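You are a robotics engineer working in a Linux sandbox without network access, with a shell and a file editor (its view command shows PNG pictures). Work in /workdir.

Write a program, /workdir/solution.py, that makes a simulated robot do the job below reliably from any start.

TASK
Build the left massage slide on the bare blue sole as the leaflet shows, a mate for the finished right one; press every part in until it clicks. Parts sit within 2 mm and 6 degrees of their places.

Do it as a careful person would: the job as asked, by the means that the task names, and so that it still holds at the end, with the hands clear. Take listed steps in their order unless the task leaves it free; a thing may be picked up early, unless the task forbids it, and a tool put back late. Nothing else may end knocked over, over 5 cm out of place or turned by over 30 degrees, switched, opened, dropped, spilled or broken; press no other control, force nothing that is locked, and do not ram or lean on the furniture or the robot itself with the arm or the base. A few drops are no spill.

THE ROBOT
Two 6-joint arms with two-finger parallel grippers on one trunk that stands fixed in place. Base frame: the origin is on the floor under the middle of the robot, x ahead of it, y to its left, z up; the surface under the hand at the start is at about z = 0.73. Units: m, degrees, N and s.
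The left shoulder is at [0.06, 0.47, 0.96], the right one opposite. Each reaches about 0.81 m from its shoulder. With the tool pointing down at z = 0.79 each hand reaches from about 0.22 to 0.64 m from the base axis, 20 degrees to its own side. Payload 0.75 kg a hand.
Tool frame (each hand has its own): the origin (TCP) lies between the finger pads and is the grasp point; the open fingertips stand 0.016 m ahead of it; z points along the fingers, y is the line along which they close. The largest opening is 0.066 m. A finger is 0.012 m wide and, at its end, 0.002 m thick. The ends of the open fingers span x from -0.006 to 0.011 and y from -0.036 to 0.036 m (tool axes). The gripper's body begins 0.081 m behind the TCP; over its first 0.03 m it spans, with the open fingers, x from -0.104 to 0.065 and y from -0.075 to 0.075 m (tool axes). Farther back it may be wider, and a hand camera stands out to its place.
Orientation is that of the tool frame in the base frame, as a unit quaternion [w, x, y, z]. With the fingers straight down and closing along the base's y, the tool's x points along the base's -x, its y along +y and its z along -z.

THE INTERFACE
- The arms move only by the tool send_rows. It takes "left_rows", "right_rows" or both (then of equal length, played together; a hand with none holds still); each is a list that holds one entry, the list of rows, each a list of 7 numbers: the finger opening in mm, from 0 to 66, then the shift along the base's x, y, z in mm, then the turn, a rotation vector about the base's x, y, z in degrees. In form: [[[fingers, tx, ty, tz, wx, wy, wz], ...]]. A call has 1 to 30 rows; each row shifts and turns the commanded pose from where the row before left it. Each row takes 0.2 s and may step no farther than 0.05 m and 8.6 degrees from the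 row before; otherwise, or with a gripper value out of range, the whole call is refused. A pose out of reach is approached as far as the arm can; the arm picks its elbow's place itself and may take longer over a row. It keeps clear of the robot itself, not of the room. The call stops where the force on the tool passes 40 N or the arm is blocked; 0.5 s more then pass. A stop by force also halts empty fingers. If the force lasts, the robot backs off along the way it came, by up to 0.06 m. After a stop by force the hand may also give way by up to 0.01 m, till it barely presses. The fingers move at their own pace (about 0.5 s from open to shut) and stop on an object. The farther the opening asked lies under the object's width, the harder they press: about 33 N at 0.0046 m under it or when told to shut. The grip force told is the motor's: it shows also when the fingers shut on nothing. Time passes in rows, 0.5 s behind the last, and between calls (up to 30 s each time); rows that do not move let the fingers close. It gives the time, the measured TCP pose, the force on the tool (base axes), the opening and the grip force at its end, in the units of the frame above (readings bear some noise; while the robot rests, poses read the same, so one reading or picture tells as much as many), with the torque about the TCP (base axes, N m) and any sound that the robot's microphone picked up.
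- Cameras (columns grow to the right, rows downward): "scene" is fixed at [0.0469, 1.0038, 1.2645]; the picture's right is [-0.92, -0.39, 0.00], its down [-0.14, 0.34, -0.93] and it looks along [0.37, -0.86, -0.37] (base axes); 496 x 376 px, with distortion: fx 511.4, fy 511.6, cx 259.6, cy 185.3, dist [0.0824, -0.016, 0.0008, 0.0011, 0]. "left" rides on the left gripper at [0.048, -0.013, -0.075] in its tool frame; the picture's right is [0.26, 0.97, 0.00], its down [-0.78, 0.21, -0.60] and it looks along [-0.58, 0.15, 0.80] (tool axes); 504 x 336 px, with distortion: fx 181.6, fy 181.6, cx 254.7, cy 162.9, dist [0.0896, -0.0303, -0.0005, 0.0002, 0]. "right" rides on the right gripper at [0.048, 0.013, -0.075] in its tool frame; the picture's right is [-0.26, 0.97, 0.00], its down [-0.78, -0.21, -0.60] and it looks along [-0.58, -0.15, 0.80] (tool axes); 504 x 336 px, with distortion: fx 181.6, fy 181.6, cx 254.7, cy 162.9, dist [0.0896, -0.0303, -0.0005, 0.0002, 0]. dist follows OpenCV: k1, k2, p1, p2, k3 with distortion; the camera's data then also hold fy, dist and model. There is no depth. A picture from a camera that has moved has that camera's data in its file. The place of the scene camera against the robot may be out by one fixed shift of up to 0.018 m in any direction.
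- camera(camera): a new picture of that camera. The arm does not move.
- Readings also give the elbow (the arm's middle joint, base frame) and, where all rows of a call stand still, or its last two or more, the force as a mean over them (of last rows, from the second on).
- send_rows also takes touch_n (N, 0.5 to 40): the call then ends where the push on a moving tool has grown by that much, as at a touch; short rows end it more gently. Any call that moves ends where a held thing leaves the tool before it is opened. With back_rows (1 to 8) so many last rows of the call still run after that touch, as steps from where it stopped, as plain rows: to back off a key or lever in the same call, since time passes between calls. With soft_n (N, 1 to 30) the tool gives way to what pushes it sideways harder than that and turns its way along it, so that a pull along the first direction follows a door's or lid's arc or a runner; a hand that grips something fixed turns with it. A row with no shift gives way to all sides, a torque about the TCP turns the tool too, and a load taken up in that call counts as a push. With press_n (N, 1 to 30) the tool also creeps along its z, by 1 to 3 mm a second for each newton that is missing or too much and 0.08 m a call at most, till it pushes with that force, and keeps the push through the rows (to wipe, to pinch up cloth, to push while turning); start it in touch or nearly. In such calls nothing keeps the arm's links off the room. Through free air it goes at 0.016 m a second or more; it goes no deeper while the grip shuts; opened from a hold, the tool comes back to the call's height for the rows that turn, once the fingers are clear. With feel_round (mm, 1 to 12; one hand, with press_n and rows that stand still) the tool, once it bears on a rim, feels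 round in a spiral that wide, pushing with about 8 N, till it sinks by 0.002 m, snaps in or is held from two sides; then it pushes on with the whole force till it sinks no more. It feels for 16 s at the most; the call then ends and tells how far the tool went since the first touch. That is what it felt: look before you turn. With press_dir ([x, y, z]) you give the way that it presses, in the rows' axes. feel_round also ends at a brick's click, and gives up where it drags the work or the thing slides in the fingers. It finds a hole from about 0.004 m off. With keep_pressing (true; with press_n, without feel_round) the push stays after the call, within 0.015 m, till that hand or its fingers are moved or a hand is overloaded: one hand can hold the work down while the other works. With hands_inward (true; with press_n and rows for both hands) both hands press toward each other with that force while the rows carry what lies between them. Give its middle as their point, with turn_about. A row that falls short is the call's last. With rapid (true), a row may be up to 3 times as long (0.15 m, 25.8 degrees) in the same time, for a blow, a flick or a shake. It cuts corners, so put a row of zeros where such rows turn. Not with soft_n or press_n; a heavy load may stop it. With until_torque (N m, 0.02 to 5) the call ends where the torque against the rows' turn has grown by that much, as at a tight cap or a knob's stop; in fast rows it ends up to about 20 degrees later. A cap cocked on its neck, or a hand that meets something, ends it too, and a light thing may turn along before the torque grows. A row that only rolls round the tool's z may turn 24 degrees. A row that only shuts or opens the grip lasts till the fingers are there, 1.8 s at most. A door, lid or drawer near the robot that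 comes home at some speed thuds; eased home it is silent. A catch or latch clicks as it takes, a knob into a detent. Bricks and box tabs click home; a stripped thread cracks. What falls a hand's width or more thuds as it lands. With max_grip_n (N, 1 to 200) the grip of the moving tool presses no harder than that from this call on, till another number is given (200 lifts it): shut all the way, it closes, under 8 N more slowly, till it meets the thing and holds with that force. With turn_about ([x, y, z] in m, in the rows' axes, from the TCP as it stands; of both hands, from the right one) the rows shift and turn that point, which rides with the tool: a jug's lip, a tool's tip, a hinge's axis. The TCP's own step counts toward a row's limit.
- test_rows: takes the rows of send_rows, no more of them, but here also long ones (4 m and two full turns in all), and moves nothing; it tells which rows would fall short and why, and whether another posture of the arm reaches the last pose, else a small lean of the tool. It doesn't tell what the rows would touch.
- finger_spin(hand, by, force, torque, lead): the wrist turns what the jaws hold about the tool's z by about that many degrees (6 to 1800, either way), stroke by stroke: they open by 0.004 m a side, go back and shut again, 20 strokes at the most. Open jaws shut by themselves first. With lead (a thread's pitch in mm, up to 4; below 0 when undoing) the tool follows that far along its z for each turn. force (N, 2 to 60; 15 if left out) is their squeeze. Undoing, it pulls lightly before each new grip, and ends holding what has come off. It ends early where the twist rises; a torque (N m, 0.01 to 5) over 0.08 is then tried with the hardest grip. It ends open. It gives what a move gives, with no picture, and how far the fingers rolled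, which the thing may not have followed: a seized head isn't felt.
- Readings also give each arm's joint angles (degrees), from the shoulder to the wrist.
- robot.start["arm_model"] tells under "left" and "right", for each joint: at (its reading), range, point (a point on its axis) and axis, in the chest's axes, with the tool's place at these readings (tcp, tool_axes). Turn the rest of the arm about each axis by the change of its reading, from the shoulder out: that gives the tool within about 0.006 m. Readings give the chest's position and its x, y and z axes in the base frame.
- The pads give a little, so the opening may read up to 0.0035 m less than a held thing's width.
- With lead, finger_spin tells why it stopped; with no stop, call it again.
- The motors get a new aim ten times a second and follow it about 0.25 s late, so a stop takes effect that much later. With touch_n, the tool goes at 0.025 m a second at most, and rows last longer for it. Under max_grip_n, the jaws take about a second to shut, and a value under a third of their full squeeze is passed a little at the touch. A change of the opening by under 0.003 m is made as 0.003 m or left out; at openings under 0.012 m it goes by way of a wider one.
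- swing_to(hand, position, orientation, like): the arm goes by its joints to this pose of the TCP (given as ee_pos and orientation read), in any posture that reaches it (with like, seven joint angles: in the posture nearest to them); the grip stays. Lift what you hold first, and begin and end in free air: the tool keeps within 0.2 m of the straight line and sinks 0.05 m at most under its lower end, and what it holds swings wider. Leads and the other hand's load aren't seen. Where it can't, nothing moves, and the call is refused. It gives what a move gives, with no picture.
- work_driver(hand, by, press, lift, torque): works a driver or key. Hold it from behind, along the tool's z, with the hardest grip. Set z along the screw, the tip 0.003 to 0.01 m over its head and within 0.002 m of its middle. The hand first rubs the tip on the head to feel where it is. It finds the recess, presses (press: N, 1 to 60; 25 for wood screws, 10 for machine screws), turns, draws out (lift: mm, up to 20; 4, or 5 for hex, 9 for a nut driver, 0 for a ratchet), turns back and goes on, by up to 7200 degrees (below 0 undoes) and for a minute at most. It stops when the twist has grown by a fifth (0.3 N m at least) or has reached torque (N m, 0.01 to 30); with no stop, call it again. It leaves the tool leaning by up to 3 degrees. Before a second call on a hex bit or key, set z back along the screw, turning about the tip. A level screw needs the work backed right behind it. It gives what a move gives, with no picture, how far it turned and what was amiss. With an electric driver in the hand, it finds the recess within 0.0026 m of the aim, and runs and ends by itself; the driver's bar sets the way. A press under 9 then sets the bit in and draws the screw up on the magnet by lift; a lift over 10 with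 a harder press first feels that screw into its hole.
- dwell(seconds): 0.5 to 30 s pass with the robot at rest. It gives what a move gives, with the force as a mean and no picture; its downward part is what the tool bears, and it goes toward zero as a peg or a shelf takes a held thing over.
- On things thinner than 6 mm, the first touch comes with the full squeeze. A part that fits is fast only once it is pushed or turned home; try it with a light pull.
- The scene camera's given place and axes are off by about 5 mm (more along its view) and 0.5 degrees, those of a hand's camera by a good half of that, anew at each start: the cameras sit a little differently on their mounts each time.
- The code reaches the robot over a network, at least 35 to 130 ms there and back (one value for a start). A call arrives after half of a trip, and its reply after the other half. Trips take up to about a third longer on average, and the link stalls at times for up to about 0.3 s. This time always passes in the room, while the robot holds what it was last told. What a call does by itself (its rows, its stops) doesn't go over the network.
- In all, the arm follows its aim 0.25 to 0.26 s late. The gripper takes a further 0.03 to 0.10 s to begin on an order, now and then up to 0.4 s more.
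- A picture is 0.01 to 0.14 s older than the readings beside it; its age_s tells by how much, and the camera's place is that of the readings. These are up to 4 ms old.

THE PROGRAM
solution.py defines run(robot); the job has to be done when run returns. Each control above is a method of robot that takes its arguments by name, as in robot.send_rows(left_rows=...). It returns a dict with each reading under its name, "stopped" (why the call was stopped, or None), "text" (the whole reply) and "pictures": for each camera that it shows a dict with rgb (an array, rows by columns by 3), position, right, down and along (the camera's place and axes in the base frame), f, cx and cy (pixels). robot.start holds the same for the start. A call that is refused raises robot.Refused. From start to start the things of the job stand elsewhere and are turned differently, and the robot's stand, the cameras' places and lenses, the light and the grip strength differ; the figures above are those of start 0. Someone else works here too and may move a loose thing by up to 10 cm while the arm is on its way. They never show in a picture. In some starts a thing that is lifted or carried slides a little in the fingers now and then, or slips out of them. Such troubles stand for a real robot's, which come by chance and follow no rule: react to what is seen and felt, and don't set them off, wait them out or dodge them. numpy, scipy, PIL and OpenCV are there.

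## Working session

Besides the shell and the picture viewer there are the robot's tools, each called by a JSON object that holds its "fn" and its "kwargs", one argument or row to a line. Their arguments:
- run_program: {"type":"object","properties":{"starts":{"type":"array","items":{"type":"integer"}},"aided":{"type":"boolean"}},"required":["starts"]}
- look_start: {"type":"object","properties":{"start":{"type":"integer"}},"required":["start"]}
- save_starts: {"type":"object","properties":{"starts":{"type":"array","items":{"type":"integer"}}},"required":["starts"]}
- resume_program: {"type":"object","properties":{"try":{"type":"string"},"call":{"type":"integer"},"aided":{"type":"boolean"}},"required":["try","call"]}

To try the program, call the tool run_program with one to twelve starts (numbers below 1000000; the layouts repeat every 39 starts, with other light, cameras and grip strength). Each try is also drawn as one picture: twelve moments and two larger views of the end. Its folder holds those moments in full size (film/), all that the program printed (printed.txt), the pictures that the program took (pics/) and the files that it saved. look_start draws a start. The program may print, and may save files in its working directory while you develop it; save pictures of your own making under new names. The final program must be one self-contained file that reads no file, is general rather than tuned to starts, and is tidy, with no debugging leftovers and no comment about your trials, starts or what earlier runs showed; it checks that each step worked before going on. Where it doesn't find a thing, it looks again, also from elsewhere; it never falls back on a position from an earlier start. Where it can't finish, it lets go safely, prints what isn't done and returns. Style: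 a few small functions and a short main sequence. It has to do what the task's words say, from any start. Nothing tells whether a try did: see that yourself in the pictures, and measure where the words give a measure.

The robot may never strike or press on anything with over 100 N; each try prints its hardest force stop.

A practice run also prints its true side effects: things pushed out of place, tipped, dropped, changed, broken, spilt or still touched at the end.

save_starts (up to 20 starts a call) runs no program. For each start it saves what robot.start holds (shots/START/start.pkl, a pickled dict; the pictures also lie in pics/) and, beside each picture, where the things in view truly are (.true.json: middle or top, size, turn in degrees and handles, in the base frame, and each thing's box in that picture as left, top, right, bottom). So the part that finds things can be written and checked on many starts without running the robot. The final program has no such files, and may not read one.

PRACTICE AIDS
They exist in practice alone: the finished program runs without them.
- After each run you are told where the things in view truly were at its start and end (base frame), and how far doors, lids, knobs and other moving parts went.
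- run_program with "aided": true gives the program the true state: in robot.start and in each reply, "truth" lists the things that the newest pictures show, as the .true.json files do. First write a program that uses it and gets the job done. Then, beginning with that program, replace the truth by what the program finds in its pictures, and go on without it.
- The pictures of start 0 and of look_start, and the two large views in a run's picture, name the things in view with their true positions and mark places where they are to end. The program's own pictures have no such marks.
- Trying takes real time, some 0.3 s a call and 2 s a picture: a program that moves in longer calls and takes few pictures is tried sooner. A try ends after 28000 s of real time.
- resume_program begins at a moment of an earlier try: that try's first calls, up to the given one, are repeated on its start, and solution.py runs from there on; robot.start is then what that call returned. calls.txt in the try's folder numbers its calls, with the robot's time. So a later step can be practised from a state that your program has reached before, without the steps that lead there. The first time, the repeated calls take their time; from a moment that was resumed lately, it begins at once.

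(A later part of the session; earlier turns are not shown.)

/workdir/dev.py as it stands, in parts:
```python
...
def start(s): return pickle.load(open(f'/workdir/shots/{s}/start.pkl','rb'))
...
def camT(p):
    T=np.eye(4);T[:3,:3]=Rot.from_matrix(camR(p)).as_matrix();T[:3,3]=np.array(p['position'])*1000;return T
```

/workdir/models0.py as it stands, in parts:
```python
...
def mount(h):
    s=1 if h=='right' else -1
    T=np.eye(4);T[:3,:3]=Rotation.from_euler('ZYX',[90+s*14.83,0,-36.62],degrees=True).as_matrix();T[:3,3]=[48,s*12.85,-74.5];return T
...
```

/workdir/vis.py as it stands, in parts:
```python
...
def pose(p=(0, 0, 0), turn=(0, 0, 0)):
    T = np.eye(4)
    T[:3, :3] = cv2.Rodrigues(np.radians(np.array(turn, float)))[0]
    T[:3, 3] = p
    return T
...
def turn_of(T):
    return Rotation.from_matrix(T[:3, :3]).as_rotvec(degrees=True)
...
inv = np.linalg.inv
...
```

```bash
cd /workdir && ls -la && cat vis.py
```

```text
total 26472
drwxr-xr-x  8 agent agent     4096 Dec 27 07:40 .
drwxr-xr-x 22 root  root      4096 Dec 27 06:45 ..
drwxr-xr-x  2 agent agent     4096 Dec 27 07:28 __pycache__
-rw-r--r--  1 agent agent     1123 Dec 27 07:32 an7.py
-rw-r--r--  1 agent agent     1341 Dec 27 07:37 an8.py
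-rw-r--r--  1 agent agent     2946 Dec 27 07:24 arm.py
-rw-r--r--  1 agent agent     2565 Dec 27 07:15 ba.py
-rw-r--r--  1 agent agent     1402 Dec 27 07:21 board1.pkl
-rw-r--r--  1 agent agent     2345 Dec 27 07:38 board1.py
-rw-r--r--  1 agent agent     1735 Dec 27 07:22 board2.pkl
-rw-r--r--  1 agent agent      620 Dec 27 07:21 board2.py
-rw-r--r--  1 agent agent     2890 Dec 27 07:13 dev.py
-rw-r--r--  1 agent agent     1330 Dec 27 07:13 fing.py
-rw-r--r--  1 agent agent     2218 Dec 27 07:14 fing2.py
-rw-r--r--  1 agent agent     1263 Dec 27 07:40 lay.py
-rw-r--r--  1 agent agent      899 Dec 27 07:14 models0.py
-rw-r--r--  1 agent agent      831 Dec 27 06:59 mont.py
drwxr-xr-x  2 agent agent     4096 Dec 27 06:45 pics
-rw-r--r--  1 agent agent      456 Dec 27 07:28 rec.py
drwxr-xr-x 10 agent agent     4096 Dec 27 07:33 runs
-rw-r--r--  1 agent agent      980 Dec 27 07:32 shapes.py
drwxr-xr-x 41 agent agent     4096 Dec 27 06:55 shots
-rw-r--r--  1 agent agent     2670 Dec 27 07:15 sole1.pkl
-rw-r--r--  1 agent agent     1920 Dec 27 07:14 sole1.py
-rw-r--r--  1 agent agent     2812 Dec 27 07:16 sole2.pkl
-rw-r--r--  1 agent agent     1030 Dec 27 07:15 sole2.py
-rw-r--r--  1 agent agent      564 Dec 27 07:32 solenorm.py
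-rw-r--r--  1 agent agent     1741 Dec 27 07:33 solution.py
drwxr-xr-x  3 agent agent     4096 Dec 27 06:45 start0
-rw-r--r--  1 agent agent 11699833 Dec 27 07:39 strap1.pkl
-rw-r--r--  1 agent agent     1905 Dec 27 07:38 strap1.py
-rw-r--r--  1 agent agent      877 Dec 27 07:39 strap2.py
drwxr-xr-x  2 agent agent     4096 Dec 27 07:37 v
-rw-r--r--  1 agent agent 15255199 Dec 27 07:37 views8.pkl
-rw-r--r--  1 agent agent     8596 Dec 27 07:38 vis.py
-rw-r--r--  1 agent agent      222 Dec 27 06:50 zoom.py
import numpy as np, cv2
from scipy.spatial.distance import cdist
from scipy.spatial.transform import Rotation

# ---------------------------------------------------------------- poses (4x4, mm and degrees)
def pose(p=(0, 0, 0), turn=(0, 0, 0)):
    T = np.eye(4)
    T[:3, :3] = cv2.Rodrigues(np.radians(np.array(turn, float)))[0]
    T[:3, 3] = p
    return T
def flat(x, y, z, yaw=0):
    return pose((x, y, z), (0, 0, yaw))
def turn_of(T):
    return Rotation.from_matrix(T[:3, :3]).as_rotvec(degrees=True)
def yaw_of(T):
    return np.degrees(np.arctan2(T[1, 0], T[0, 0]))
def carry(T, points):
    return np.asarray(points, float) @ T[:3, :3].T + T[:3, 3]
inv = np.linalg.inv

def ring(r, x=0, y=0, n=32):
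    a = np.linspace(0, 2 * np.pi, n, endpoint=False)
    return np.c_[x + r * np.cos(a), y + r * np.sin(a)]
def prism(outline, z0, z1):
    return np.vstack([np.c_[outline, np.full(len(outline), z)] for z in (z0, z1)])

COLOURS = dict(table=[(120, 134, 116), (70, 80, 66)], wood=[(163, 120, 72)], red=[(190, 52, 50)], yellow=[(192, 157, 39)],
               green=[(43, 125, 50)], orange=[(197, 110, 39)], purple=[(112, 58, 132)], pink=[(205, 100, 138)],
               blue=[(48, 73, 127)], white=[(200, 190, 184), (125, 122, 112)], grey=[(138, 136, 146), (90, 91, 93)], dark=[(32, 32, 30)])

def tint(rgb):
    log = np.log(np.asarray(rgb, np.float32) + 8)
    return np.stack([log[..., 0] - log[..., 1], log[..., 2] - log[..., 1], 0.25 * log.max(-1)], -1)

class View:
    def __init__(self, picture):
        self.lens = picture
        rgb = picture['rgb'].astype(np.float32)
        t = tint(rgb)
        table = (abs(t[..., 0] + 0.13) < 0.11) & (abs(t[..., 1] + 0.14) < 0.12) & (rgb[..., 1] > 75)
        if table.sum() > 2000:
            rgb *= COLOURS['table'][0] / np.median(rgb[table], axis=0)
        self.rgb = rgb
        t = tint(cv2.GaussianBlur(rgb, (0, 0), 0.5)).reshape(-1, 3)
        far = np.array([cdist(tint(shades), t).min(0) for shades in COLOURS.values()], np.float32)
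        like = np.exp((far.min(0) - far) / 0.02)
        self.share = dict(zip(COLOURS, (like / like.sum(0)).reshape(-1, *rgb.shape[:2])))
    def pixels(self, X):
        c = self.lens
        k1, k2, p1, p2, k3 = c['dist']
        x, y = np.clip(X[..., :2] / np.maximum(X[..., 2:], 1), -1.6, 1.6).T
        r = x * x + y * y
        s = np.minimum(r, 3)
        g = 1 + s * (k1 + s * (k2 + s * k3))
        return np.stack([c['f'] * (x * g + 2 * p1 * x * y + p2 * (r + 2 * x * x)) + c['cx'],
                         c['fy'] * (y * g + p1 * (r + 2 * y * y) + 2 * p2 * x * y) + c['cy']]).T

def sample(image, uv, outside=0):
    uv = uv.astype(np.float32)
    return cv2.remap(image, uv[..., 0], uv[..., 1], cv2.INTER_LINEAR, borderValue=outside)

def along(loop, step):
    """Evenly spaced points on a closed polygon, and a point a little farther on for each."""
    loop = np.vstack([loop, loop[:1]])
    s = np.r_[0, np.cumsum(np.linalg.norm(np.diff(loop, axis=0), axis=1))]
    at = np.arange(step / 2, s[-1], step)
    return [np.c_[tuple(np.interp(at + d, s, c) for c in loop.T)] for d in (0, 0.02)]

def rim(view, T, piece):
    rays = carry(T, piece)
    w = rays.mean(0) / np.linalg.norm(rays.mean(0))
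    u = np.cross(w, (0.6, 0.8, 0))
    uv = np.c_[rays @ u, rays @ np.cross(w, u)] / (rays @ w)[:, None]
    return piece[cv2.convexHull(uv.astype(np.float32), returnPoints=False)[:, 0]]

def paint(view, image, T, loop, value):
    uv = view.pixels(carry(T, along(loop, 1.0)[0]))
    cv2.fillPoly(image, [np.round(uv * 16).astype(np.int32)], value, shift=4)

def find_edges(view, uv, normal, colour, hole, reach):
    t = np.arange(-reach - 2.5, reach + 2.6, 0.5)
    line = uv[:, None] + normal[:, None] * t[:, None]
    rgb, share = sample(view.rgb, line), sample(view.share[colour], line)
    if hole:
        bright = rgb[..., 2] * share
        share = share * np.clip((rgb[..., 2] / (np.percentile(bright, 80, axis=1)[:, None] + 1) - 0.55) / 0.3, 0, 1)
    drop = (share[:, 1:-9] + share[:, 2:-8] + share[:, 3:-7] - share[:, 7:-3] - share[:, 8:-2] - share[:, 9:-1]) / 3
    contrast = np.linalg.norm(rgb[:, 4:-6] - rgb[:, 6:-4], axis=2) / (rgb[:, 5:-5].max(2) + 20)
    best = np.argmax(np.where(drop > 0.4, drop * contrast, 0) * np.exp(-(t[5:-5] / reach) ** 2), axis=1)
    rows = np.arange(len(uv))
    near = rgb[rows[:, None], best[:, None] + np.arange(1, 10)]
    step = near[:, :2].mean(1) - near[:, -2:].mean(1)
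    if hole:
        step = np.array([[-1.0, 0, 1]]).repeat(len(uv), 0)
    level = np.einsum('nkc,nc->nk', near, step)
    slope = np.maximum(-np.diff(level, axis=1), 0) ** 2 + 1e-9
    offset = t[best + 5] + slope @ np.arange(-1.75, 1.8, 0.5) / slope.sum(1)
    return offset, drop[rows, best] > 0.4

class Solid:
    """A one-coloured body: convex pieces, or a flat slab (outline, bottom z) with its top at z = 0; and hole rims."""
    def __init__(self, colour, pieces=(), holes=(), slab=None):
        self.colour, self.pieces, self.holes, self.slab = colour, pieces, holes, slab
    def loops(self, view, T):
        if self.slab is None:
            return [rim(view, T, piece) for piece in self.pieces]
        outline, bottom = self.slab
        edge, eye = np.roll(outline, -1, 0) - outline, inv(T)[:2, 3] - outline
        return [np.c_[outline, np.where(edge[:, 1] * eye[:, 0] > edge[:, 0] * eye[:, 1], bottom, 0)]]

def contour(view, T, model, covers):
    """Visible outline points of a model: (name, is hole, points in the model's frame, outward picture normals)."""
    names = list(model)
    names[1:] = sorted(names[1:], key=lambda n: -np.linalg.norm((T @ model[n][1])[:3, 3]))
    label, found = np.zeros(view.rgb.shape[:2], np.uint8), []
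    for number, name in enumerate(names, 1):
        solid, place = model[name]
        for hole, loops in enumerate((solid.loops(view, T @ place), solid.holes)):
            for loop in loops:
                paint(view, label, T @ place, loop, 0 if hole else number)
                found.append((name, hole, number, carry(place, loop)))
    hidden = np.zeros_like(label)
    for place, solid in covers:
        for loop in solid.loops(view, place):
            paint(view, hidden, place, loop, 1)
    hidden[[0, -1]] = hidden[:, [0, -1]] = 1
    label[cv2.dilate(hidden, np.ones((7, 7), np.uint8)) > 0] = 255
    for name, hole, number, loop in found:
        points, ahead = along(loop, 1.0 if np.ptp(loop) < 120 or hole else 2.5)
        X = carry(T, points)
        uv = view.pixels(X)
        d = view.pixels(carry(T, ahead)) - uv
        normal = d[:, ::-1] * (1, -1) / (np.linalg.norm(d, axis=1, keepdims=True) + 1e-9)
        normal *= np.sign(np.sum(normal * (uv - uv.mean(0)))) * (-1 if hole else 1)
        inner, outer = (cv2.remap(label, *(uv + k * normal).astype(np.float32).T[:, :, None], cv2.INTER_NEAREST, borderValue=255)[:, 0] for k in (-1.5, 1.8))
        keep = (inner == number) & (outer < number) & (X[:, 2] > 25) & (np.linalg.norm(d, axis=1) > 0.004)
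        if keep.any():
            yield name, hole, points[keep], normal[keep]

def measure(view, T, model, covers, reach):
    rows = []
    for name, hole, points, normal in contour(view, T, model, covers):
        uv = view.pixels(carry(T, points))
        offset, seen = find_edges(view, uv, normal, model[name][0].colour, hole, reach)
        rows.append((np.full(len(uv), name), points, normal, (uv * normal).sum(1) + offset, seen, np.full(len(uv), hole)))
    return [np.concatenate(c) for c in zip(*rows)]

def fit(view, T, model, covers=(), free=(20, 20, 20, 5, 5, 5), reaches=(10, 6, 3, 2), dbg=None):
    guess, d = T, np.zeros(6)
    for reach in reaches:
        m = measure(view, T, model, covers, reach)
        if not m: return T, {}
        names, points, normal, target, seen, hole = m
        miss = lambda d: target - (view.pixels(carry(guess @ pose(d[:3], d[3:]), points)) * normal).sum(1)
        for scale in (reach / 2, reach / 3, reach / 4, reach / 5):
            r = miss(d)
            J = np.array([(r - miss(d + e)) / 0.01 for e in np.eye(6) * 0.01]).T
            w = seen / (1 + (r / scale) ** 2) / scale ** 2 / 6
            prior = 1 / np.square(free)
            d = d + np.linalg.solve((J.T * w) @ J + np.diag(prior), (J.T * w) @ r - prior * d)
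        T = guess @ pose(d[:3], d[3:])
    good = seen & (abs(miss(d)) < 1)
    if dbg is not None: dbg.update(names=names, points=points, normal=normal, r=miss(d), seen=seen, T=T, hole=hole, cov=np.linalg.inv((J.T * w) @ J + np.diag(prior)))
    return T, {n: (good[names == n].sum(), (names == n).sum()) for n in np.unique(names)}
```

```bash
cd /workdir && cat arm.py rec.py dev.py lay.py models0.py shapes.py
```

```text
from vis import *
JOINTS = [0, 1, 3, 4, 5, 6]
PLAY = np.array([0.2, 0.85, 0.45, 0.18, 0.22, 0.18])

def tool_pose(x, y, z, yaw, tilt):
    return flat(x, y, z, yaw) @ pose(turn=(0, 180 - tilt, 0))
def apart(A, B):
    return np.r_[A[:3, 3] - B[:3, 3], turn_of(A @ inv(B))]

class Arm:
    def __init__(self, robot, side):
        self.robot, self.side = robot, side
        m = robot.start['arm_model'][side]
        chest = np.array(robot.start['chest position'])
        self.at, self.axes = np.array(m['at'])[JOINTS], np.array(m['axis'])[JOINTS]
        self.axes /= np.linalg.norm(self.axes, axis=1, keepdims=True)
        self.points = (np.array(m['point'])[JOINTS] + chest) * 1000
        self.home = pose((m['tcp'] + chest) * 1000, Rotation.from_matrix(np.array(m['tool_axes']).T).as_rotvec(degrees=True))
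        self.slack, self.opening = np.zeros(6), 66
        self.read(robot.start)
    def forward(self, q):
        T, axes, points = np.eye(4), [], []
        for axis, point, angle in zip(self.axes, self.points, q - self.at):
            axes.append(T[:3, :3] @ axis)
            points.append(carry(T, point))
            T = T @ pose(point, axis * angle) @ pose(-point)
        T = T @ self.home
        return T, np.c_[np.radians(np.cross(axes, T[:3, 3] - points)), axes].T
    def solve(self, target, q):
        for _ in range(25):
            T, J = self.forward(q)
            step = np.linalg.solve(J, apart(target, T))
            q = q + step / max(1, abs(step).max() / 15)
            if abs(step).max() < 0.002: break
        return q
    def read(self, reply):
        self.reply = reply
        w, *v = reply[self.side + '_orientation']
        self.tool = pose(np.array(reply[self.side + '_ee_pos']) * 1000, Rotation.from_quat([*v, w]).as_rotvec(degrees=True))
        self.gap = reply[self.side + '_finger_gap'] * 1000
        self.q = self.solve(self.tool, np.array(reply[self.side + '_joint angles'])[JOINTS])
    def send(self, step, rows=1, rest=0, **options):
        rows = [[self.opening, *(step / rows)]] * rows + [[self.opening] + [0] * 6] * rest
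        self.read(self.robot.send_rows(**{self.side + '_rows': [[list(map(float, r)) for r in rows]]}, **options))
    def step(self, target, speed=35, **options):
        q = self.q
        dq = self.solve(target, q) - q
        way = np.where(abs(dq) > 0.03, np.sign(dq), self.slack)
        aim = q + self.slack * PLAY
        new = q + dq + way * PLAY
        d = apart(self.forward(new)[0], self.forward(aim)[0])
        self.send(d, int(max(np.linalg.norm(d[:3]) / speed, np.linalg.norm(d[3:]) / 7)) + 1, **options)
        self.slack = np.clip((new - self.q) / PLAY, -1, 1)
    def go(self, target, within=3, **options):
        errs=[]
        for _ in range(5):
            self.step(target, **options)
            e = apart(target, self.tool); errs.append(e)
            if np.linalg.norm(e * (1, 1, 1, 1, 1, 1)) < within: break
        return errs
import pickle,time
class Rec:
    """development wrapper: logs every call"""
    def __init__(s,robot): s.r=robot;s.start=robot.start;s.Refused=robot.Refused;s.log=[('start',{},robot.start)]
    def __getattr__(s,name):
        f=getattr(s.r,name)
        def call(**kw):
            r=f(**kw);s.log.append((name,kw,r));return r
        return call
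    def note(s,*a): s.log.append(('note',a,None))
    def save(s): pickle.dump(s.log,open('log.pkl','wb'))
import numpy as np,cv2,pickle,json
from scipy.spatial.transform import Rotation as Rot
def start(s): return pickle.load(open(f'/workdir/shots/{s}/start.pkl','rb'))
def truth(s):
    th={}
    for cam in ['scene','left','right']:
        for t in json.load(open(f'/workdir/shots/{s}/pics/000_{cam}.true.json'))['things']:
            th[(t['name'],tuple(t['centre']))]=t
    return list(th.values())
def KD(p): return np.array([[p['f'],0,p['cx']],[0,p['fy'],p['cy']],[0,0,1]]),np.array(p['dist'],float)
def camR(p): return np.array([p['right'],p['down'],p['along']]).T
def proj(p,X):
    K,D=KD(p); Xc=(np.asarray(X,float).reshape(-1,3)-p['position'])@camR(p)
    x=Xc[:,0]/Xc[:,2];y=Xc[:,1]/Xc[:,2];r=x*x+y*y;g=1+D[0]*r+D[1]*r*r
    return np.c_[K[0,0]*(x*g+2*D[2]*x*y+D[3]*(r+2*x*x))+K[0,2],K[1,1]*(y*g+D[2]*(r+2*y*y)+2*D[3]*x*y)+K[1,2]]
def topdown(p,z,x0,x1,y0,y1,res):
    xs=np.arange(x1,x0,-res);ys=np.arange(y1,y0,-res)
    X,Y=np.meshgrid(xs,ys,indexing='ij')
    uv=proj(p,np.c_[X.ravel(),Y.ravel(),np.full(X.size,z)]).reshape(*X.shape,2).astype(np.float32)
    return cv2.remap(np.ascontiguousarray(p['rgb'][...,::-1]),uv[...,0],uv[...,1],cv2.INTER_CUBIC)
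def quatR(q): return Rot.from_quat([q[1],q[2],q[3],q[0]]).as_matrix()
J6=[0,1,3,4,5,6]
class Kin:
    def __init__(s,m):
        s.at=np.array(m['at'])[J6];s.pt=np.array(m['point'])[J6]+[0,0,0.96];s.ax=np.array(m['axis'])[J6]
        s.ax/=np.linalg.norm(s.ax,axis=1)[:,None]
        s.p=np.array(m['tcp'])+[0,0,0.96];s.R=Rot.from_matrix(np.array(m['tool_axes']).T).as_matrix()
    def fk(s,q):
        R=np.eye(3);t=np.zeros(3);A=[];P=[]
        for a,p,d in zip(s.ax,s.pt,np.radians(q-s.at)):
            A.append(R@a);P.append(R@p+t)
            r=Rot.from_rotvec(a*d).as_matrix();t=R@(p-r@p)+t;R=R@r
        p=R@s.p+t;A=np.array(A)
        return p,R@s.R,np.vstack([np.cross(A,p-np.array(P)).T,A.T])
    def ik(s,p,R,q):
        q=np.array(q,float)
        for i in range(20):
            pp,RR,J=s.fk(q)
            e=np.r_[p-pp,Rot.from_matrix(R@RR.T).as_rotvec()]
            q+=np.degrees(np.linalg.solve(J.T@J+1e-6*np.eye(6),J.T@e))
        return q
def draw(view,dbgs,s=3,crop=None,gamma=0.8):
    from vis import carry
    im=(255*np.clip(view.rgb[...,::-1]/255,0,1)**gamma).astype(np.uint8)
    im=cv2.resize(im,None,fx=s,fy=s,interpolation=cv2.INTER_CUBIC)
    for d in dbgs:
        if not d: continue
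        uv=view.pixels(carry(d['T'],d['points']))
        for u,ok,r in zip(uv,d['seen'],d['r']):
            c=(0,255,0) if ok and abs(r)<1 else (0,255,255) if ok else (0,0,255)
            x,y=np.round((u+.5)*s-.5).astype(int)
            if 0<=y<im.shape[0] and 0<=x<im.shape[1]: im[y:y+1+(s>2),x:x+1+(s>2)]=c
    if crop: im=im[crop[1]*s:crop[3]*s,crop[0]*s:crop[2]*s]
    return im
def camT(p):
    T=np.eye(4);T[:3,:3]=Rot.from_matrix(camR(p)).as_matrix();T[:3,3]=np.array(p['position'])*1000;return T
from dev import *
from vis import *
def layout(s):
    th=truth(s);o={}
    for t in th:
        o.setdefault(t['name'],[]).append(t)
    W=lambda n,z,d=(0,0):flat(*np.array(o[n][0]['centre'][:2])*1000,z,o[n][0]['yaw']-180)@flat(*d,0) if n in o else None
    r=dict(sole=W('bare blue sole',750,(0,2.4)),low=W('low slide strap',739),tall=W('tall slide strap',739),cushion=W('heel cushion',739))
    r['board']=next((W(n,742,d) for n,d in(('toe ridge',(-85,90)),('arch pad',(-100,-30)),('flower charm',(50.7,100))) if n in o),None)
    return r
if __name__=='__main__':
  for s in range(39):
    r=layout(s);out=[s]
    f=lambda T,p,sh:None if T is None else int(np.hypot(*(carry(T,p)[:2]-(60,sh))))
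    d=lambda A,B:None if A is None or B is None else np.round((inv(A)@B)[:2,3]).astype(int).tolist()
    print(s,'recess',f(r['sole'],(0,92,0),-470),'yaw',int(yaw_of(r['sole'])),'cush',f(r['cushion'],(0,0,0),-470),'low',f(r['low'],(0,0,0),-470),'tall',f(r['tall'],(0,0,0),-470),'ridge',f(r['board'],(85,-90,0),470),'arch',f(r['board'],(100,30,0),470),'red',f(r['board'],(-50,50,0),470),'byaw',int(yaw_of(r['board'])),'cush in tall',d(r['tall'],r['cushion']),'in low',d(r['low'],r['cushion']),'low in tall',d(r['tall'],r['low']),'low in sole',d(r['sole'],r['low']))
from vis import *
from scipy.interpolate import CubicSpline
def mount(h):
    s=1 if h=='right' else -1
    T=np.eye(4);T[:3,:3]=Rotation.from_euler('ZYX',[90+s*14.83,0,-36.62],degrees=True).as_matrix();T[:3,3]=[48,s*12.85,-74.5];return T
FINGER=np.array([[7.8,0,16],[7.8,2.3,16],[-1.8,0,16],[-1.8,2.3,16],[15.8,0,-22],[15.8,18,-22],[-23,0,-45],[-23,24,-45]])
KNUCKLE=np.array([[x,y,z] for x,z in((15.8,-22),(27,-38),(33,-50),(33,-68),(-28,-68),(-23,-45)) for y in(0,27)])
def fingers(g): return Solid('dark',[(p+[0,g/2,0])*[1,s,1] for p in(FINGER,KNUCKLE) for s in(1,-1)])
def smooth(P,n=120):
    P=np.vstack([P,P[:1]]);s=np.r_[0,np.cumsum(np.linalg.norm(np.diff(P,axis=0),axis=1))]
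    return CubicSpline(s,P,bc_type='periodic')(np.linspace(0,s[-1],n,endpoint=False))
def rect(x,y,a,b): return np.array([[x-a,y-b],[x+a,y-b],[x+a,y+b],[x-a,y+b]])
def lid(P,z=0): return np.c_[P,np.full(len(P),z)]
from models0 import *
def capsule(a, r, n=32):
    t = (np.arange(n) + 0.5) * 2 * np.pi / n
    return np.c_[r * np.cos(t) + a * np.sign(np.cos(t)), r * np.sin(t)]
def rbox(x, y, a, b, r):
    P = capsule(0, r, 16)
    return P + np.sign(P) * (a - r, b - r) + (x, y)
OUTLINE = np.array([[-28.2, 121.3], [-38.3, 105.3], [-41.5, 82.9], [-40.9, 53.1], [-42.8, 22.9], [-50.7, -17.1], [-54.8, -53.2], [-54.2, -82.9], [-44.8, -112.7], [-22.7, -130.3], [3.4, -132.6], [27.1, -125.3], [44.0, -106.9], [52.8, -81.1], [54.5, -47.7], [51.0, -12.2], [44.6, 27.4], [41.7, 63.2], [41.9, 87.2], [37.9, 106.7], [28.8, 120.6], [14.6, 126.9], [-3.8, 128.1]])
HOLES=[[20,50],[20,20],[20,-10],[28,-44],[0,-44],[-28,-44],[28,-75],[0,-75],[-28,-75],[-17,34],[-17,6],[-19,-105],[13,-105]]
SOLE = Solid('blue', holes=[lid(ring(4.4, *h)) for h in HOLES] + [lid(rect(s * x, y, 2.55, 12.65)) for x, y in ((41, -16), (47, -62)) for s in (1, -1)] + [lid(ring(24.5, 0, 91.8, 64))], slab=(smooth(OUTLINE), -9))
```

```bash
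cd /workdir && cat board1.py board2.py strap1.py strap2.py fing2.py solution.py mont.py; ls runs runs/008* v; cat start0/pics/000_left.json
```

```text
from ba import *
import vis
L=pickle.load(open('runs/005_start0/log.pkl','rb'));L0=pickle.load(open('runs/004_start0/log.pkl','rb'))
pics=[r['pictures']['left'] for r in L0[7:9]]+[r['pictures']['left'] for r in L if r['tag']=='board'][:6]
V=[View(p) for p in pics]
M=mount('left')@pose([-0.11,2.91,-1.24],[-.08,.09,-.14])
cov=[(inv(M),fingers(66))]
def capsule(a,r,n=32):
    P=ring(r,n=n);P=P@cv2.Rodrigues(np.array([0,0,np.pi/n]))[0][:2,:2];P[:,0]+=a*np.sign(P[:,0]);return P
def pad(a,r,h,r2,h2): return [np.vstack([prism(capsule(a,r),0,h),lid(capsule(a,r2),h2)])]
def star(R,r,h):
    u=lambda a,q:[-q*np.cos(np.radians(a)),q*np.sin(np.radians(a))]
    return [prism(np.array([u(a,R),u(a+36,r),u(a+180,r/2),u(a-36,r)]),0,h) for a in range(0,360,72)]
def flower(d,p,h):
    return [prism(ring(p,*-c,n=20),0,h) for c in ring(d,n=5)]+[prism(ring(d),0,h)]
def rbox(x0,x1,y0,y1,r):
    P=capsule(0,r,16);return P+np.where(P>0,[x1-r,y1-r],[x0+r,y0+r])
def build(x):
    m={'board':(Solid('wood',slab=(along(rbox(*x[:4],5),2)[0],-x[4])),np.eye(4))}
    for i,c in enumerate(('red','yellow','green')):
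        for j in range(3): m[c+str(j)]=(Solid(c,pad(0,*x[5:9])),flat(50*i-50,50*j-50,x[31]))
    m['ridge']=(Solid('purple',pad(*x[9:14])),flat(*x[14:16],x[31]))
    m['arch']=(Solid('orange',pad(*x[16:21])),flat(*x[21:23],x[31],90))
    m['star']=(Solid('orange',star(*x[23:26])),flat(*x[26:28],x[32]))
    m['flower']=(Solid('pink',flower(*x[28:31])),flat(-50,-100,x[32]))
    return m
x=np.array([-75,120,-120,75,12, 8.5,7,6.5,9, 18.5,7.5,7,6,9,85,-90, 14,13,8,11,10,100,30, 13,6,6,0,-100, 7.5,4.5,6, 0,0.])
if __name__=='__main__':
    th=[t for t in truth(0) if 'yellow' in t['name']];print(th[0])
    W=flat(580,228,742,-6.5)
    Ts=[];ims=[]
    for v,p in zip(V,pics):
        T=inv(camT(p))@W
        m=build(x);mm={k:m[k] for k in m}
        best=None
        for dx in(-12,0,12):
            for dy in(-12,0,12):
                d={};T1,s=fit(v,T@flat(dx,dy,0),mm,cov,reaches=(14,10,6,3),dbg=d)
                sc=sum(a for a,b in s.values())
                if best is None or sc>best[0]: best=(sc,T1,d,s)
        print(best[0],(camT(p)@best[1])[:3,3],turn_of(camT(p)@best[1]))
        Ts.append(best[1]);ims.append(draw(v,[best[2]],2))
    from mont import mont
    mont(ims,2,1,'v/m.png')
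    pickle.dump(Ts,open('board1.pkl','wb'))
from board1 import *
Ts=pickle.load(open('board1.pkl','rb'))
x[2]=-125;x[23]=14
sig=np.full(len(x),1.5);sig[31]=0;sig[4]=0
x,Ts=bundle(V,Ts,[cov]*len(V),build,x,sig,rounds=(6,4,3,2,2))
for n,a in zip('board stud ridge arch star flower z'.split(),np.split(x,[5,9,16,23,28,31])): print(n,a)
pickle.dump((Ts,x),open('board2.pkl','wb'))
ims=[]
for v,T,p in zip(V,Ts,pics):
    d={};T1,s=fit(v,T,build(x),cov,reaches=(3,2),dbg=d);print((camT(p)@T1)[:3,3],turn_of(camT(p)@T1),np.sqrt(np.diag(d['cov'])))
    ims.append(draw(v,[d],4,crop=(90,0,420,190)))
from mont import mont
mont([ims[i] for i in (1,3,4,7)],2,.75,'v/m.png')
from ba import *
from shapes import *
from mont import mont
P=pickle.load(open('views8.pkl','rb'))
M=mount('right')@pose([-1.07,1.28,4.11],[-.18,-.11,-.1]);cov=[(inv(M),fingers(66))]
def arch(W,H,f,H0,t,w,tw,tl,e,r):
    a=np.linspace(0,np.pi/2,9)
    def side(d): return np.r_[[[W+d,0]],np.c_[f+(W+d-f)*abs(np.cos(a))**e,H0+(H+d-H0)*np.sin(a)**e]]
    o,i=side(t),side(-t);o=np.r_[o,o[::-1]*(-1,1)];i=np.r_[i,i[::-1]*(-1,1)]
    pieces=[np.array([[x,y,z] for x,z in(o[k],o[k+1],i[k],i[k+1]) for y in(-w,w)]) for k in range(len(o)-1)]
    pieces+=[prism(rect(s*W,0,t,tw),-tl,0) for s in(1,-1)]
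    return Solid('white',pieces)
def cushion(r,h,r2,h2): return Solid('grey',[np.vstack([prism(ring(r,n=48),-9,h),lid(ring(r2,n=48),h2)])])
S={'low':(lambda x:{'s':(arch(*x),np.eye(4))},[47,42,14,10,2,17,12,9,1,3.4],flat(420,-356,739,11),[0,1,2,3,4,5,8,9,10]),
   'tall':(lambda x:{'s':(arch(*x),np.eye(4))},[41,57,14,25,2,17,12,9,1,3.4],flat(558,-387,739,2),[1,2,3,4,5,6,7,9]),
   'cushion':(lambda x:{'s':(cushion(*x),np.eye(4))},[24,9,22,11],flat(657,-356,739),range(6))}
if __name__=='__main__':
  out={}
  for k,(build,x,W,use) in S.items():
    pics=[P[k][i] for i in use]+([P['tall'][i] for i in(5,6)] if k=='low' else [])
    V=[View(p) for p in pics];Ts=[];ims=[]
    for v,p in zip(V,pics):
        best=None
        for dx in(-8,0,8):
            for dy in(-8,0,8):
                d={};T1,s=fit(v,inv(camT(p))@W@flat(dx,dy,0),build(x),cov,free=(10,10,5,1.5,1.5,2),reaches=(14,8,4,3),dbg=d)
                sc=s['s'][0]/s['s'][1] if s else 0
                if best is None or sc>best[0]: best=(sc,T1,d,s)
        print(k,round(best[0],2),(camT(p)@best[1])[:3,3],turn_of(camT(p)@best[1]))
        Ts.append(best[1]);ims.append(draw(v,[best[2]],2,crop=(150,0,504 if k=='low' else 380,190)))
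    mont(ims,4 if k!='low' else 3,1,f'v/{k}.png');out[k]=(pics,Ts)
  pickle.dump(out,open('strap1.pkl','wb'))
from strap1 import *
import ba
def dense(v,T,model,names):
    out={}
    for name,hole,p,n in contour(v,T,model,[]):
        out.setdefault(name,[]).append((v.pixels(carry(T,p)),n))
    return {k:[np.vstack(c) for c in zip(*a)] for k,a in out.items()}
ba.dense=dense
D=pickle.load(open('strap1.pkl','rb'))
for k,(build,x,W,use) in S.items():
    pics,Ts=D[k];V=[View(p) for p in pics]
    sig=[.1,1,2,6,.3,.1,.5,.5,.3,0] if k!='cushion' else [.1,2,2,.5]
    x,Ts=bundle(V,Ts,[cov]*len(V),build,x,sig,rounds=(4,3,2,2),free=(5,5,5,2,2,2))
    print(k,x);ims=[]
    for v,T,p in zip(V,Ts,pics):
        d={};T1,s=fit(v,T,build(x),cov,free=(10,10,10,3,3,3),reaches=(3,2),dbg=d);print((camT(p)@T1)[:3,3],turn_of(camT(p)@T1),np.sqrt(np.diag(d['cov'])),s)
        ims.append(draw(v,[d],2,crop=(150,0,504 if k=='low' else 380,190)))
    mont(ims,4 if k=='tall' else 3,1,f'v/{k}.png')
from fing import *
from scipy.sparse import lil_matrix
import os
Lines=np.array([[[9,1.8,17],[20,11,-22]],[[9,0,17],[-2,0,17]],[[-2,0,17],[-24,5,-42]]],float)
D=np.zeros((len(groups),6))
ts=np.linspace(0.12,0.88,10)
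def pts(Lines,g,sg):
    X=(Lines[:,0,None]*(1-ts[:,None])+Lines[:,1,None]*ts[:,None]+[0,g/2,0])*[1,sg,1]
    return X
for it,reach in enumerate((14,14,10,8,5,3,2)):
    obs=[]
    for gi,(h,vs) in enumerate(groups):
        T=inv(mount(h)@pose(D[gi,:3],D[gi,3:]))
        for v,g in vs:
            for sg in(1,-1):
                if g<40 and sg==(1 if h=='right' else -1): continue
                X=pts(Lines,g,sg);uv=v.pixels(carry(T,X.reshape(-1,3))).reshape(3,-1,2)
                c=v.pixels(carry(T,[[3,sg*(g/2+3),0]]))[0]
                d=uv[:,-1]-uv[:,0];n=d[:,::-1]*(1,-1)/np.linalg.norm(d,axis=1)[:,None]
                n*=np.sign(((uv[:,0]-c)*n).sum(1))[:,None];n=np.repeat(n,len(ts),0);uv=uv.reshape(-1,2)
                o,seen=find_edges(v,uv,n,'dark',0,reach)
                obs.append((gi,h,v,g,sg,n,(uv*n).sum(1)+o,seen))
    def unpack(x):
        Ln=Lines.copy();Ln[0,:,:2]=x[:4].reshape(2,2);Ln[2,:,:2]=x[4:8].reshape(2,2);Ln[1,:,1:]=x[8:12].reshape(2,2)
        return Ln,x[12:].reshape(-1,6)
    def res(x):
        Ln,D=unpack(x);out=[];Ts=[inv(mount(g[0])@pose(d[:3],d[3:])) for g,d in zip(groups,D)]
        for gi,h,v,g,sg,n,tg,seen in obs:
            r=seen*(tg-(v.pixels(carry(Ts[gi],pts(Ln,g,sg).reshape(-1,3)))*n).sum(1))
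            s=reach/5;out.append(np.sign(r)*np.sqrt(np.log1p((r/s)**2)))
        out.append((D/[2,2,2,.6,.6,.6]).ravel())
        return np.concatenate(out)
    x0=np.r_[Lines[0,:,:2].ravel(),Lines[2,:,:2].ravel(),Lines[1,:,1:].ravel(),D.ravel()]
    S=lil_matrix((len(obs)*30+D.size,len(x0)))
    for k,o in enumerate(obs): S[k*30:k*30+30,:12]=1;S[k*30:k*30+30,12+6*o[0]:18+6*o[0]]=1
    for k in range(D.size): S[len(obs)*30+k,12+k]=1
    r=least_squares(res,x0,jac_sparsity=S,max_nfev=25,x_scale='jac')
    Lines,D=unpack(r.x);print(reach,r.cost,np.mean([o[-1].mean() for o in obs]),np.median(abs(r.fun[:-D.size]))*reach/5,Lines.reshape(3,6))
print(D[[0,1,2,3,25,26,27,28]]);print(D[:25].mean(0),D[:25].std(0),D[25:].mean(0),D[25:].std(0))
import sys; sys.path.insert(0,'/workdir')
from arm import *
from rec import Rec
np.set_printoptions(precision=2,suppress=True,linewidth=170)
def run(robot):
    robot=Rec(robot)
    L,R=Arm(robot,'left'),Arm(robot,'right')
    L.go(tool_pose(300,400,950,0,0),10)
    def look(tag,*P):
        R.go(tool_pose(*P),6);robot.note(tag);robot.camera(camera='right')
    R.go(tool_pose(420,-356,900,0,0),10)
    for P in[(430,-356,850,11,0),(420,-356,825,11,0),(400,-356,830,11,20),(360,-356,820,11,30),(340,-356,790,11,35),(420,-356,840,60,15),(420,-320,830,100,20),(420,-400,840,100,30),(420,-420,820,100,40),(420,-380,850,60,0),(420,-340,850,-50,10),(420,-290,830,-80,30),(420,-260,820,-80,40)]: look('low',*P)
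    R.go(tool_pose(450,-330,900,0,0),10)
    for P in[(560,-387,870,2,0),(558,-387,840,2,0),(540,-387,845,2,20),(500,-387,840,2,30),(540,-400,850,50,15),(558,-430,850,80,25),(558,-470,830,85,38),(558,-400,870,50,5),(540,-370,860,-45,15),(558,-320,850,-75,28),(550,-290,830,-80,38)]: look('tall',*P)
    R.go(tool_pose(580,-340,900,0,20),10)
    for P in[(657,-356,850,10,20),(657,-356,810,10,20),(657,-356,785,10,22),(660,-340,785,-20,30),(655,-370,785,40,25),(650,-365,790,60,40)]: look('cushion',*P)
    R.go(tool_pose(580,-340,900,0,20),10)
    L.go(tool_pose(440,-70,900,-60,28),10)
    T=tool_pose(440,-70,800,-60,28);L.go(T,3)
    rng=np.random.default_rng(0)
    for rows in(1,3):
      robot.note('uni',rows)
      for i in range(10):
        J=L.forward(L.q)[1]
        up=J@np.array([.8,-2.8,-1.4,.8,.8,.8]);d=np.r_[rng.normal(size=3)*.7,0,0,0]
        L.read(robot.send_rows(left_rows=[[[66,*map(float,up/2)]]*2+[[66,0,0,0,0,0,0]]+[[66,*map(float,(d-up)/rows)]]*rows]))
        robot.camera(camera='left')
    robot.save()
import sys,cv2,numpy as np,os
def mont(files,cols,s,out='v/m.png',crop=None,rot=False):
    ims=[]
    for f in files:
        im=cv2.imread(f) if isinstance(f,str) else f
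        if crop: im=im[crop[1]:crop[3],crop[0]:crop[2]]
        if rot: im=im[::-1,::-1].copy()
        im=cv2.resize(im,None,fx=s,fy=s,interpolation=cv2.INTER_CUBIC)
        if isinstance(f,str): cv2.putText(im,os.path.basename(f),(3,14),0,0.5,(0,255,255),1)
        ims.append(im)
    H=max(i.shape[0] for i in ims);W=max(i.shape[1] for i in ims)
    ims=[cv2.copyMakeBorder(i,0,H-i.shape[0],0,W-i.shape[1],0) for i in ims]
    while len(ims)%cols: ims.append(ims[0]*0)
    cv2.imwrite(out,np.vstack([np.hstack(ims[r:r+cols]) for r in range(0,len(ims),cols)]))
if __name__=='__main__':
    mont(sys.argv[4:],int(sys.argv[1]),float(sys.argv[2]),sys.argv[3])
runs:
002_start1
004_start0
005_start0
006_start0
006_start1
006_start2
007_start0
008_start0

runs/008_start0:
calls.txt
film
film.png
log.pkl
pics
printed.txt
solution.py

v:
a.png
b.png
c.png
cushion.png
low.png
m.png
m_left.png
m_left0.png
m_left1.png
m_left2.png
m_right.png
m_right0.png
m_right1.png
m_right2.png
m_scene.png
m_scene0.png
m_scene1.png
m_scene2.png
n.png
tall.png
{"position": [0.3024, 0.2142, 1.1361], "right": [-0.2524, 0.9675, 0.012], "down": [0.7817, 0.1966, 0.5918], "along": [0.5702, 0.1587, -0.806], "f": 181.6, "cx": 254.7, "cy": 162.9, "fy": 181.6, "dist": [0.0896, -0.0303, -0.0005, 0.0002, 0], "model": "radial", "age_s": 0.079}
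```

View /workdir/start0/pics/000_scene.png

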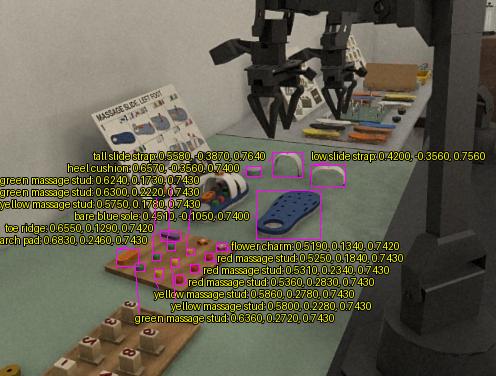

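View /workdir/start0/pics/000_right.png

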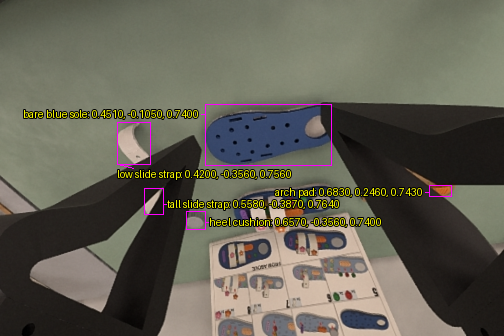

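View /workdir/start0/pics/000_left.png

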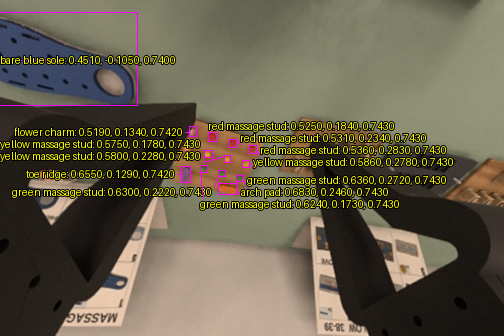

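```bash
cd /workdir && cat > chk1.py <<'E'
from dev import *
from vis import *
from models0 import mount
np.set_printoptions(precision=2,suppress=True,linewidth=170)
for h in('left','right'):
    out=[]
    for s in range(39):
        st=start(s);w,*v=st[h+'_orientation']
        T=pose(np.array(st[h+'_ee_pos'])*1000,Rotation.from_quat([*v,w]).as_rotvec(degrees=True))
        D=inv(T@mount(h))@camT(st['pictures'][h]);out.append(np.r_[D[:3,3],turn_of(D),st['pictures'][h]['f'],st['chest position'],T[:3,3]])
    out=np.array(out);print(out.mean(0),out.std(0),sep='\n')
st=start(0);print(st.keys());print(st['arm_model']['right']);print(st['pictures']['left'].keys())
print([start(s)['arm_model']['right']['point'][0] for s in range(5)])
print(st['text'][:600])
E
python chk1.py; tail -5 runs/008_start0/calls.txt | cut -c1-300
```

```text
[   0.08    0.27   -0.73    0.01    0.01   -0.02  181.6     0.      0.      0.96  371.07  235.68 1021.24]
[ 0.33  0.41  0.62  0.07  0.06  0.06  0.    0.    0.    0.   41.16 50.18 30.12]
[   0.07   -0.39    0.65   -0.     -0.02    0.01  181.6     0.      0.      0.96  321.5   -82.87 1023.78]
[ 0.74  0.64  0.71  0.07  0.06  0.06  0.    0.    0.    0.   33.71 23.68 31.46]
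dict_keys(['stopped', 'text', 'time', 'left_ee_pos', 'left_orientation', 'left_contact_force', 'left_wrist_torque', 'left_finger_gap', 'left_finger_force', 'left_joint angles', 'left_elbow', 'right_ee_pos', 'right_orientation', 'right_contact_force', 'right_wrist_torque', 'right_finger_gap', 'right_finger_force', 'right_joint angles', 'right_elbow', 'chest position', 'chest axes', 'pictures', 'arm_model'])
{'at': [52.77, 19.99, 0.0, 72.28, -0.01, 88.72, 52.49], 'range': [[-175.0, 175.0], [-104.0, 70.0], [0.0, 0.0], [2.0, 178.0], [-175.0, 175.0], [-105.0, 126.0], [-175.0, 175.0]], 'point': [[0.06, -0.47, -0.0481], [0.06, -0.47, 0.0], [0.06, -0.47, 0.0], [0.1559, -0.3438, 0.2616], [0.2768, -0.1847, 0.2536], [0.3372, -0.1051, 0.2497], [0.3362, -0.1066, 0.145]], 'axis': [[0.0, 0.0, 1.0], [-0.7963, 0.605, 0.0], [0.0, 0.0, 0.0], [-0.7963, 0.605, 0.0], [0.6045, 0.7956, -0.0396], [-0.7963, 0.605, -0.0001], [-0.0103, -0.0139, -0.9999]], 'slides': [False, False, False, False, False, False, False], 'tcp': [0.3352, -0.1079, 0.05], 'tool_axes': [[-0.9999, -0.0041, 0.0096], [-0.0042, 0.9999, -0.0138], [-0.0096, -0.0138, -0.9999]]}
dict_keys(['position', 'right', 'down', 'along', 'f', 'cx', 'cy', 'fy', 'dist', 'model', 'age_s', 'rgb'])
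[[0.06, -0.47, -0.0481], [0.06, -0.47, -0.0481], [0.06, -0.47, -0.0481], [0.06, -0.47, -0.0481], [0.06, -0.47, -0.0481]]
time: 0.0
left_ee_pos: [0.3503, 0.2279, 1.0602]
left_orientation: [-0.005, 0.002, 1.0, 0.005]
left_contact_force: [-0.3, -0.7, 0.4]
left_wrist_torque: [0.0, 0.01, 0.02]
left_finger_gap: 0.066
left_finger_force: 0.0
left_joint angles: [39.8, 4.1, 0.0, 85.0, 0.0, 91.8, 39.6]
left_elbow: [0.1219, 0.4181, 1.2549]
right_ee_pos: [0.3352, -0.1079, 1.01]
right_orientation: [-0.005, -0.002, 1.0, -0.007]
right_contact_force: [0.9, -0.4, 0.3]
right_wrist_torque: [0.02, -0.02, -0.02]
right_finger_gap: 0.066
right_finger_force: 0.0
right_joint angles: [52.8, 20.0, 0.0, 72.3, 0.0, 88.7, 52.5]
right_elbow: [
191 158.6 s camera
192 160.4 s send_rows
193 160.6 s camera
194 162.4 s send_rows
195 162.5 s camera
```

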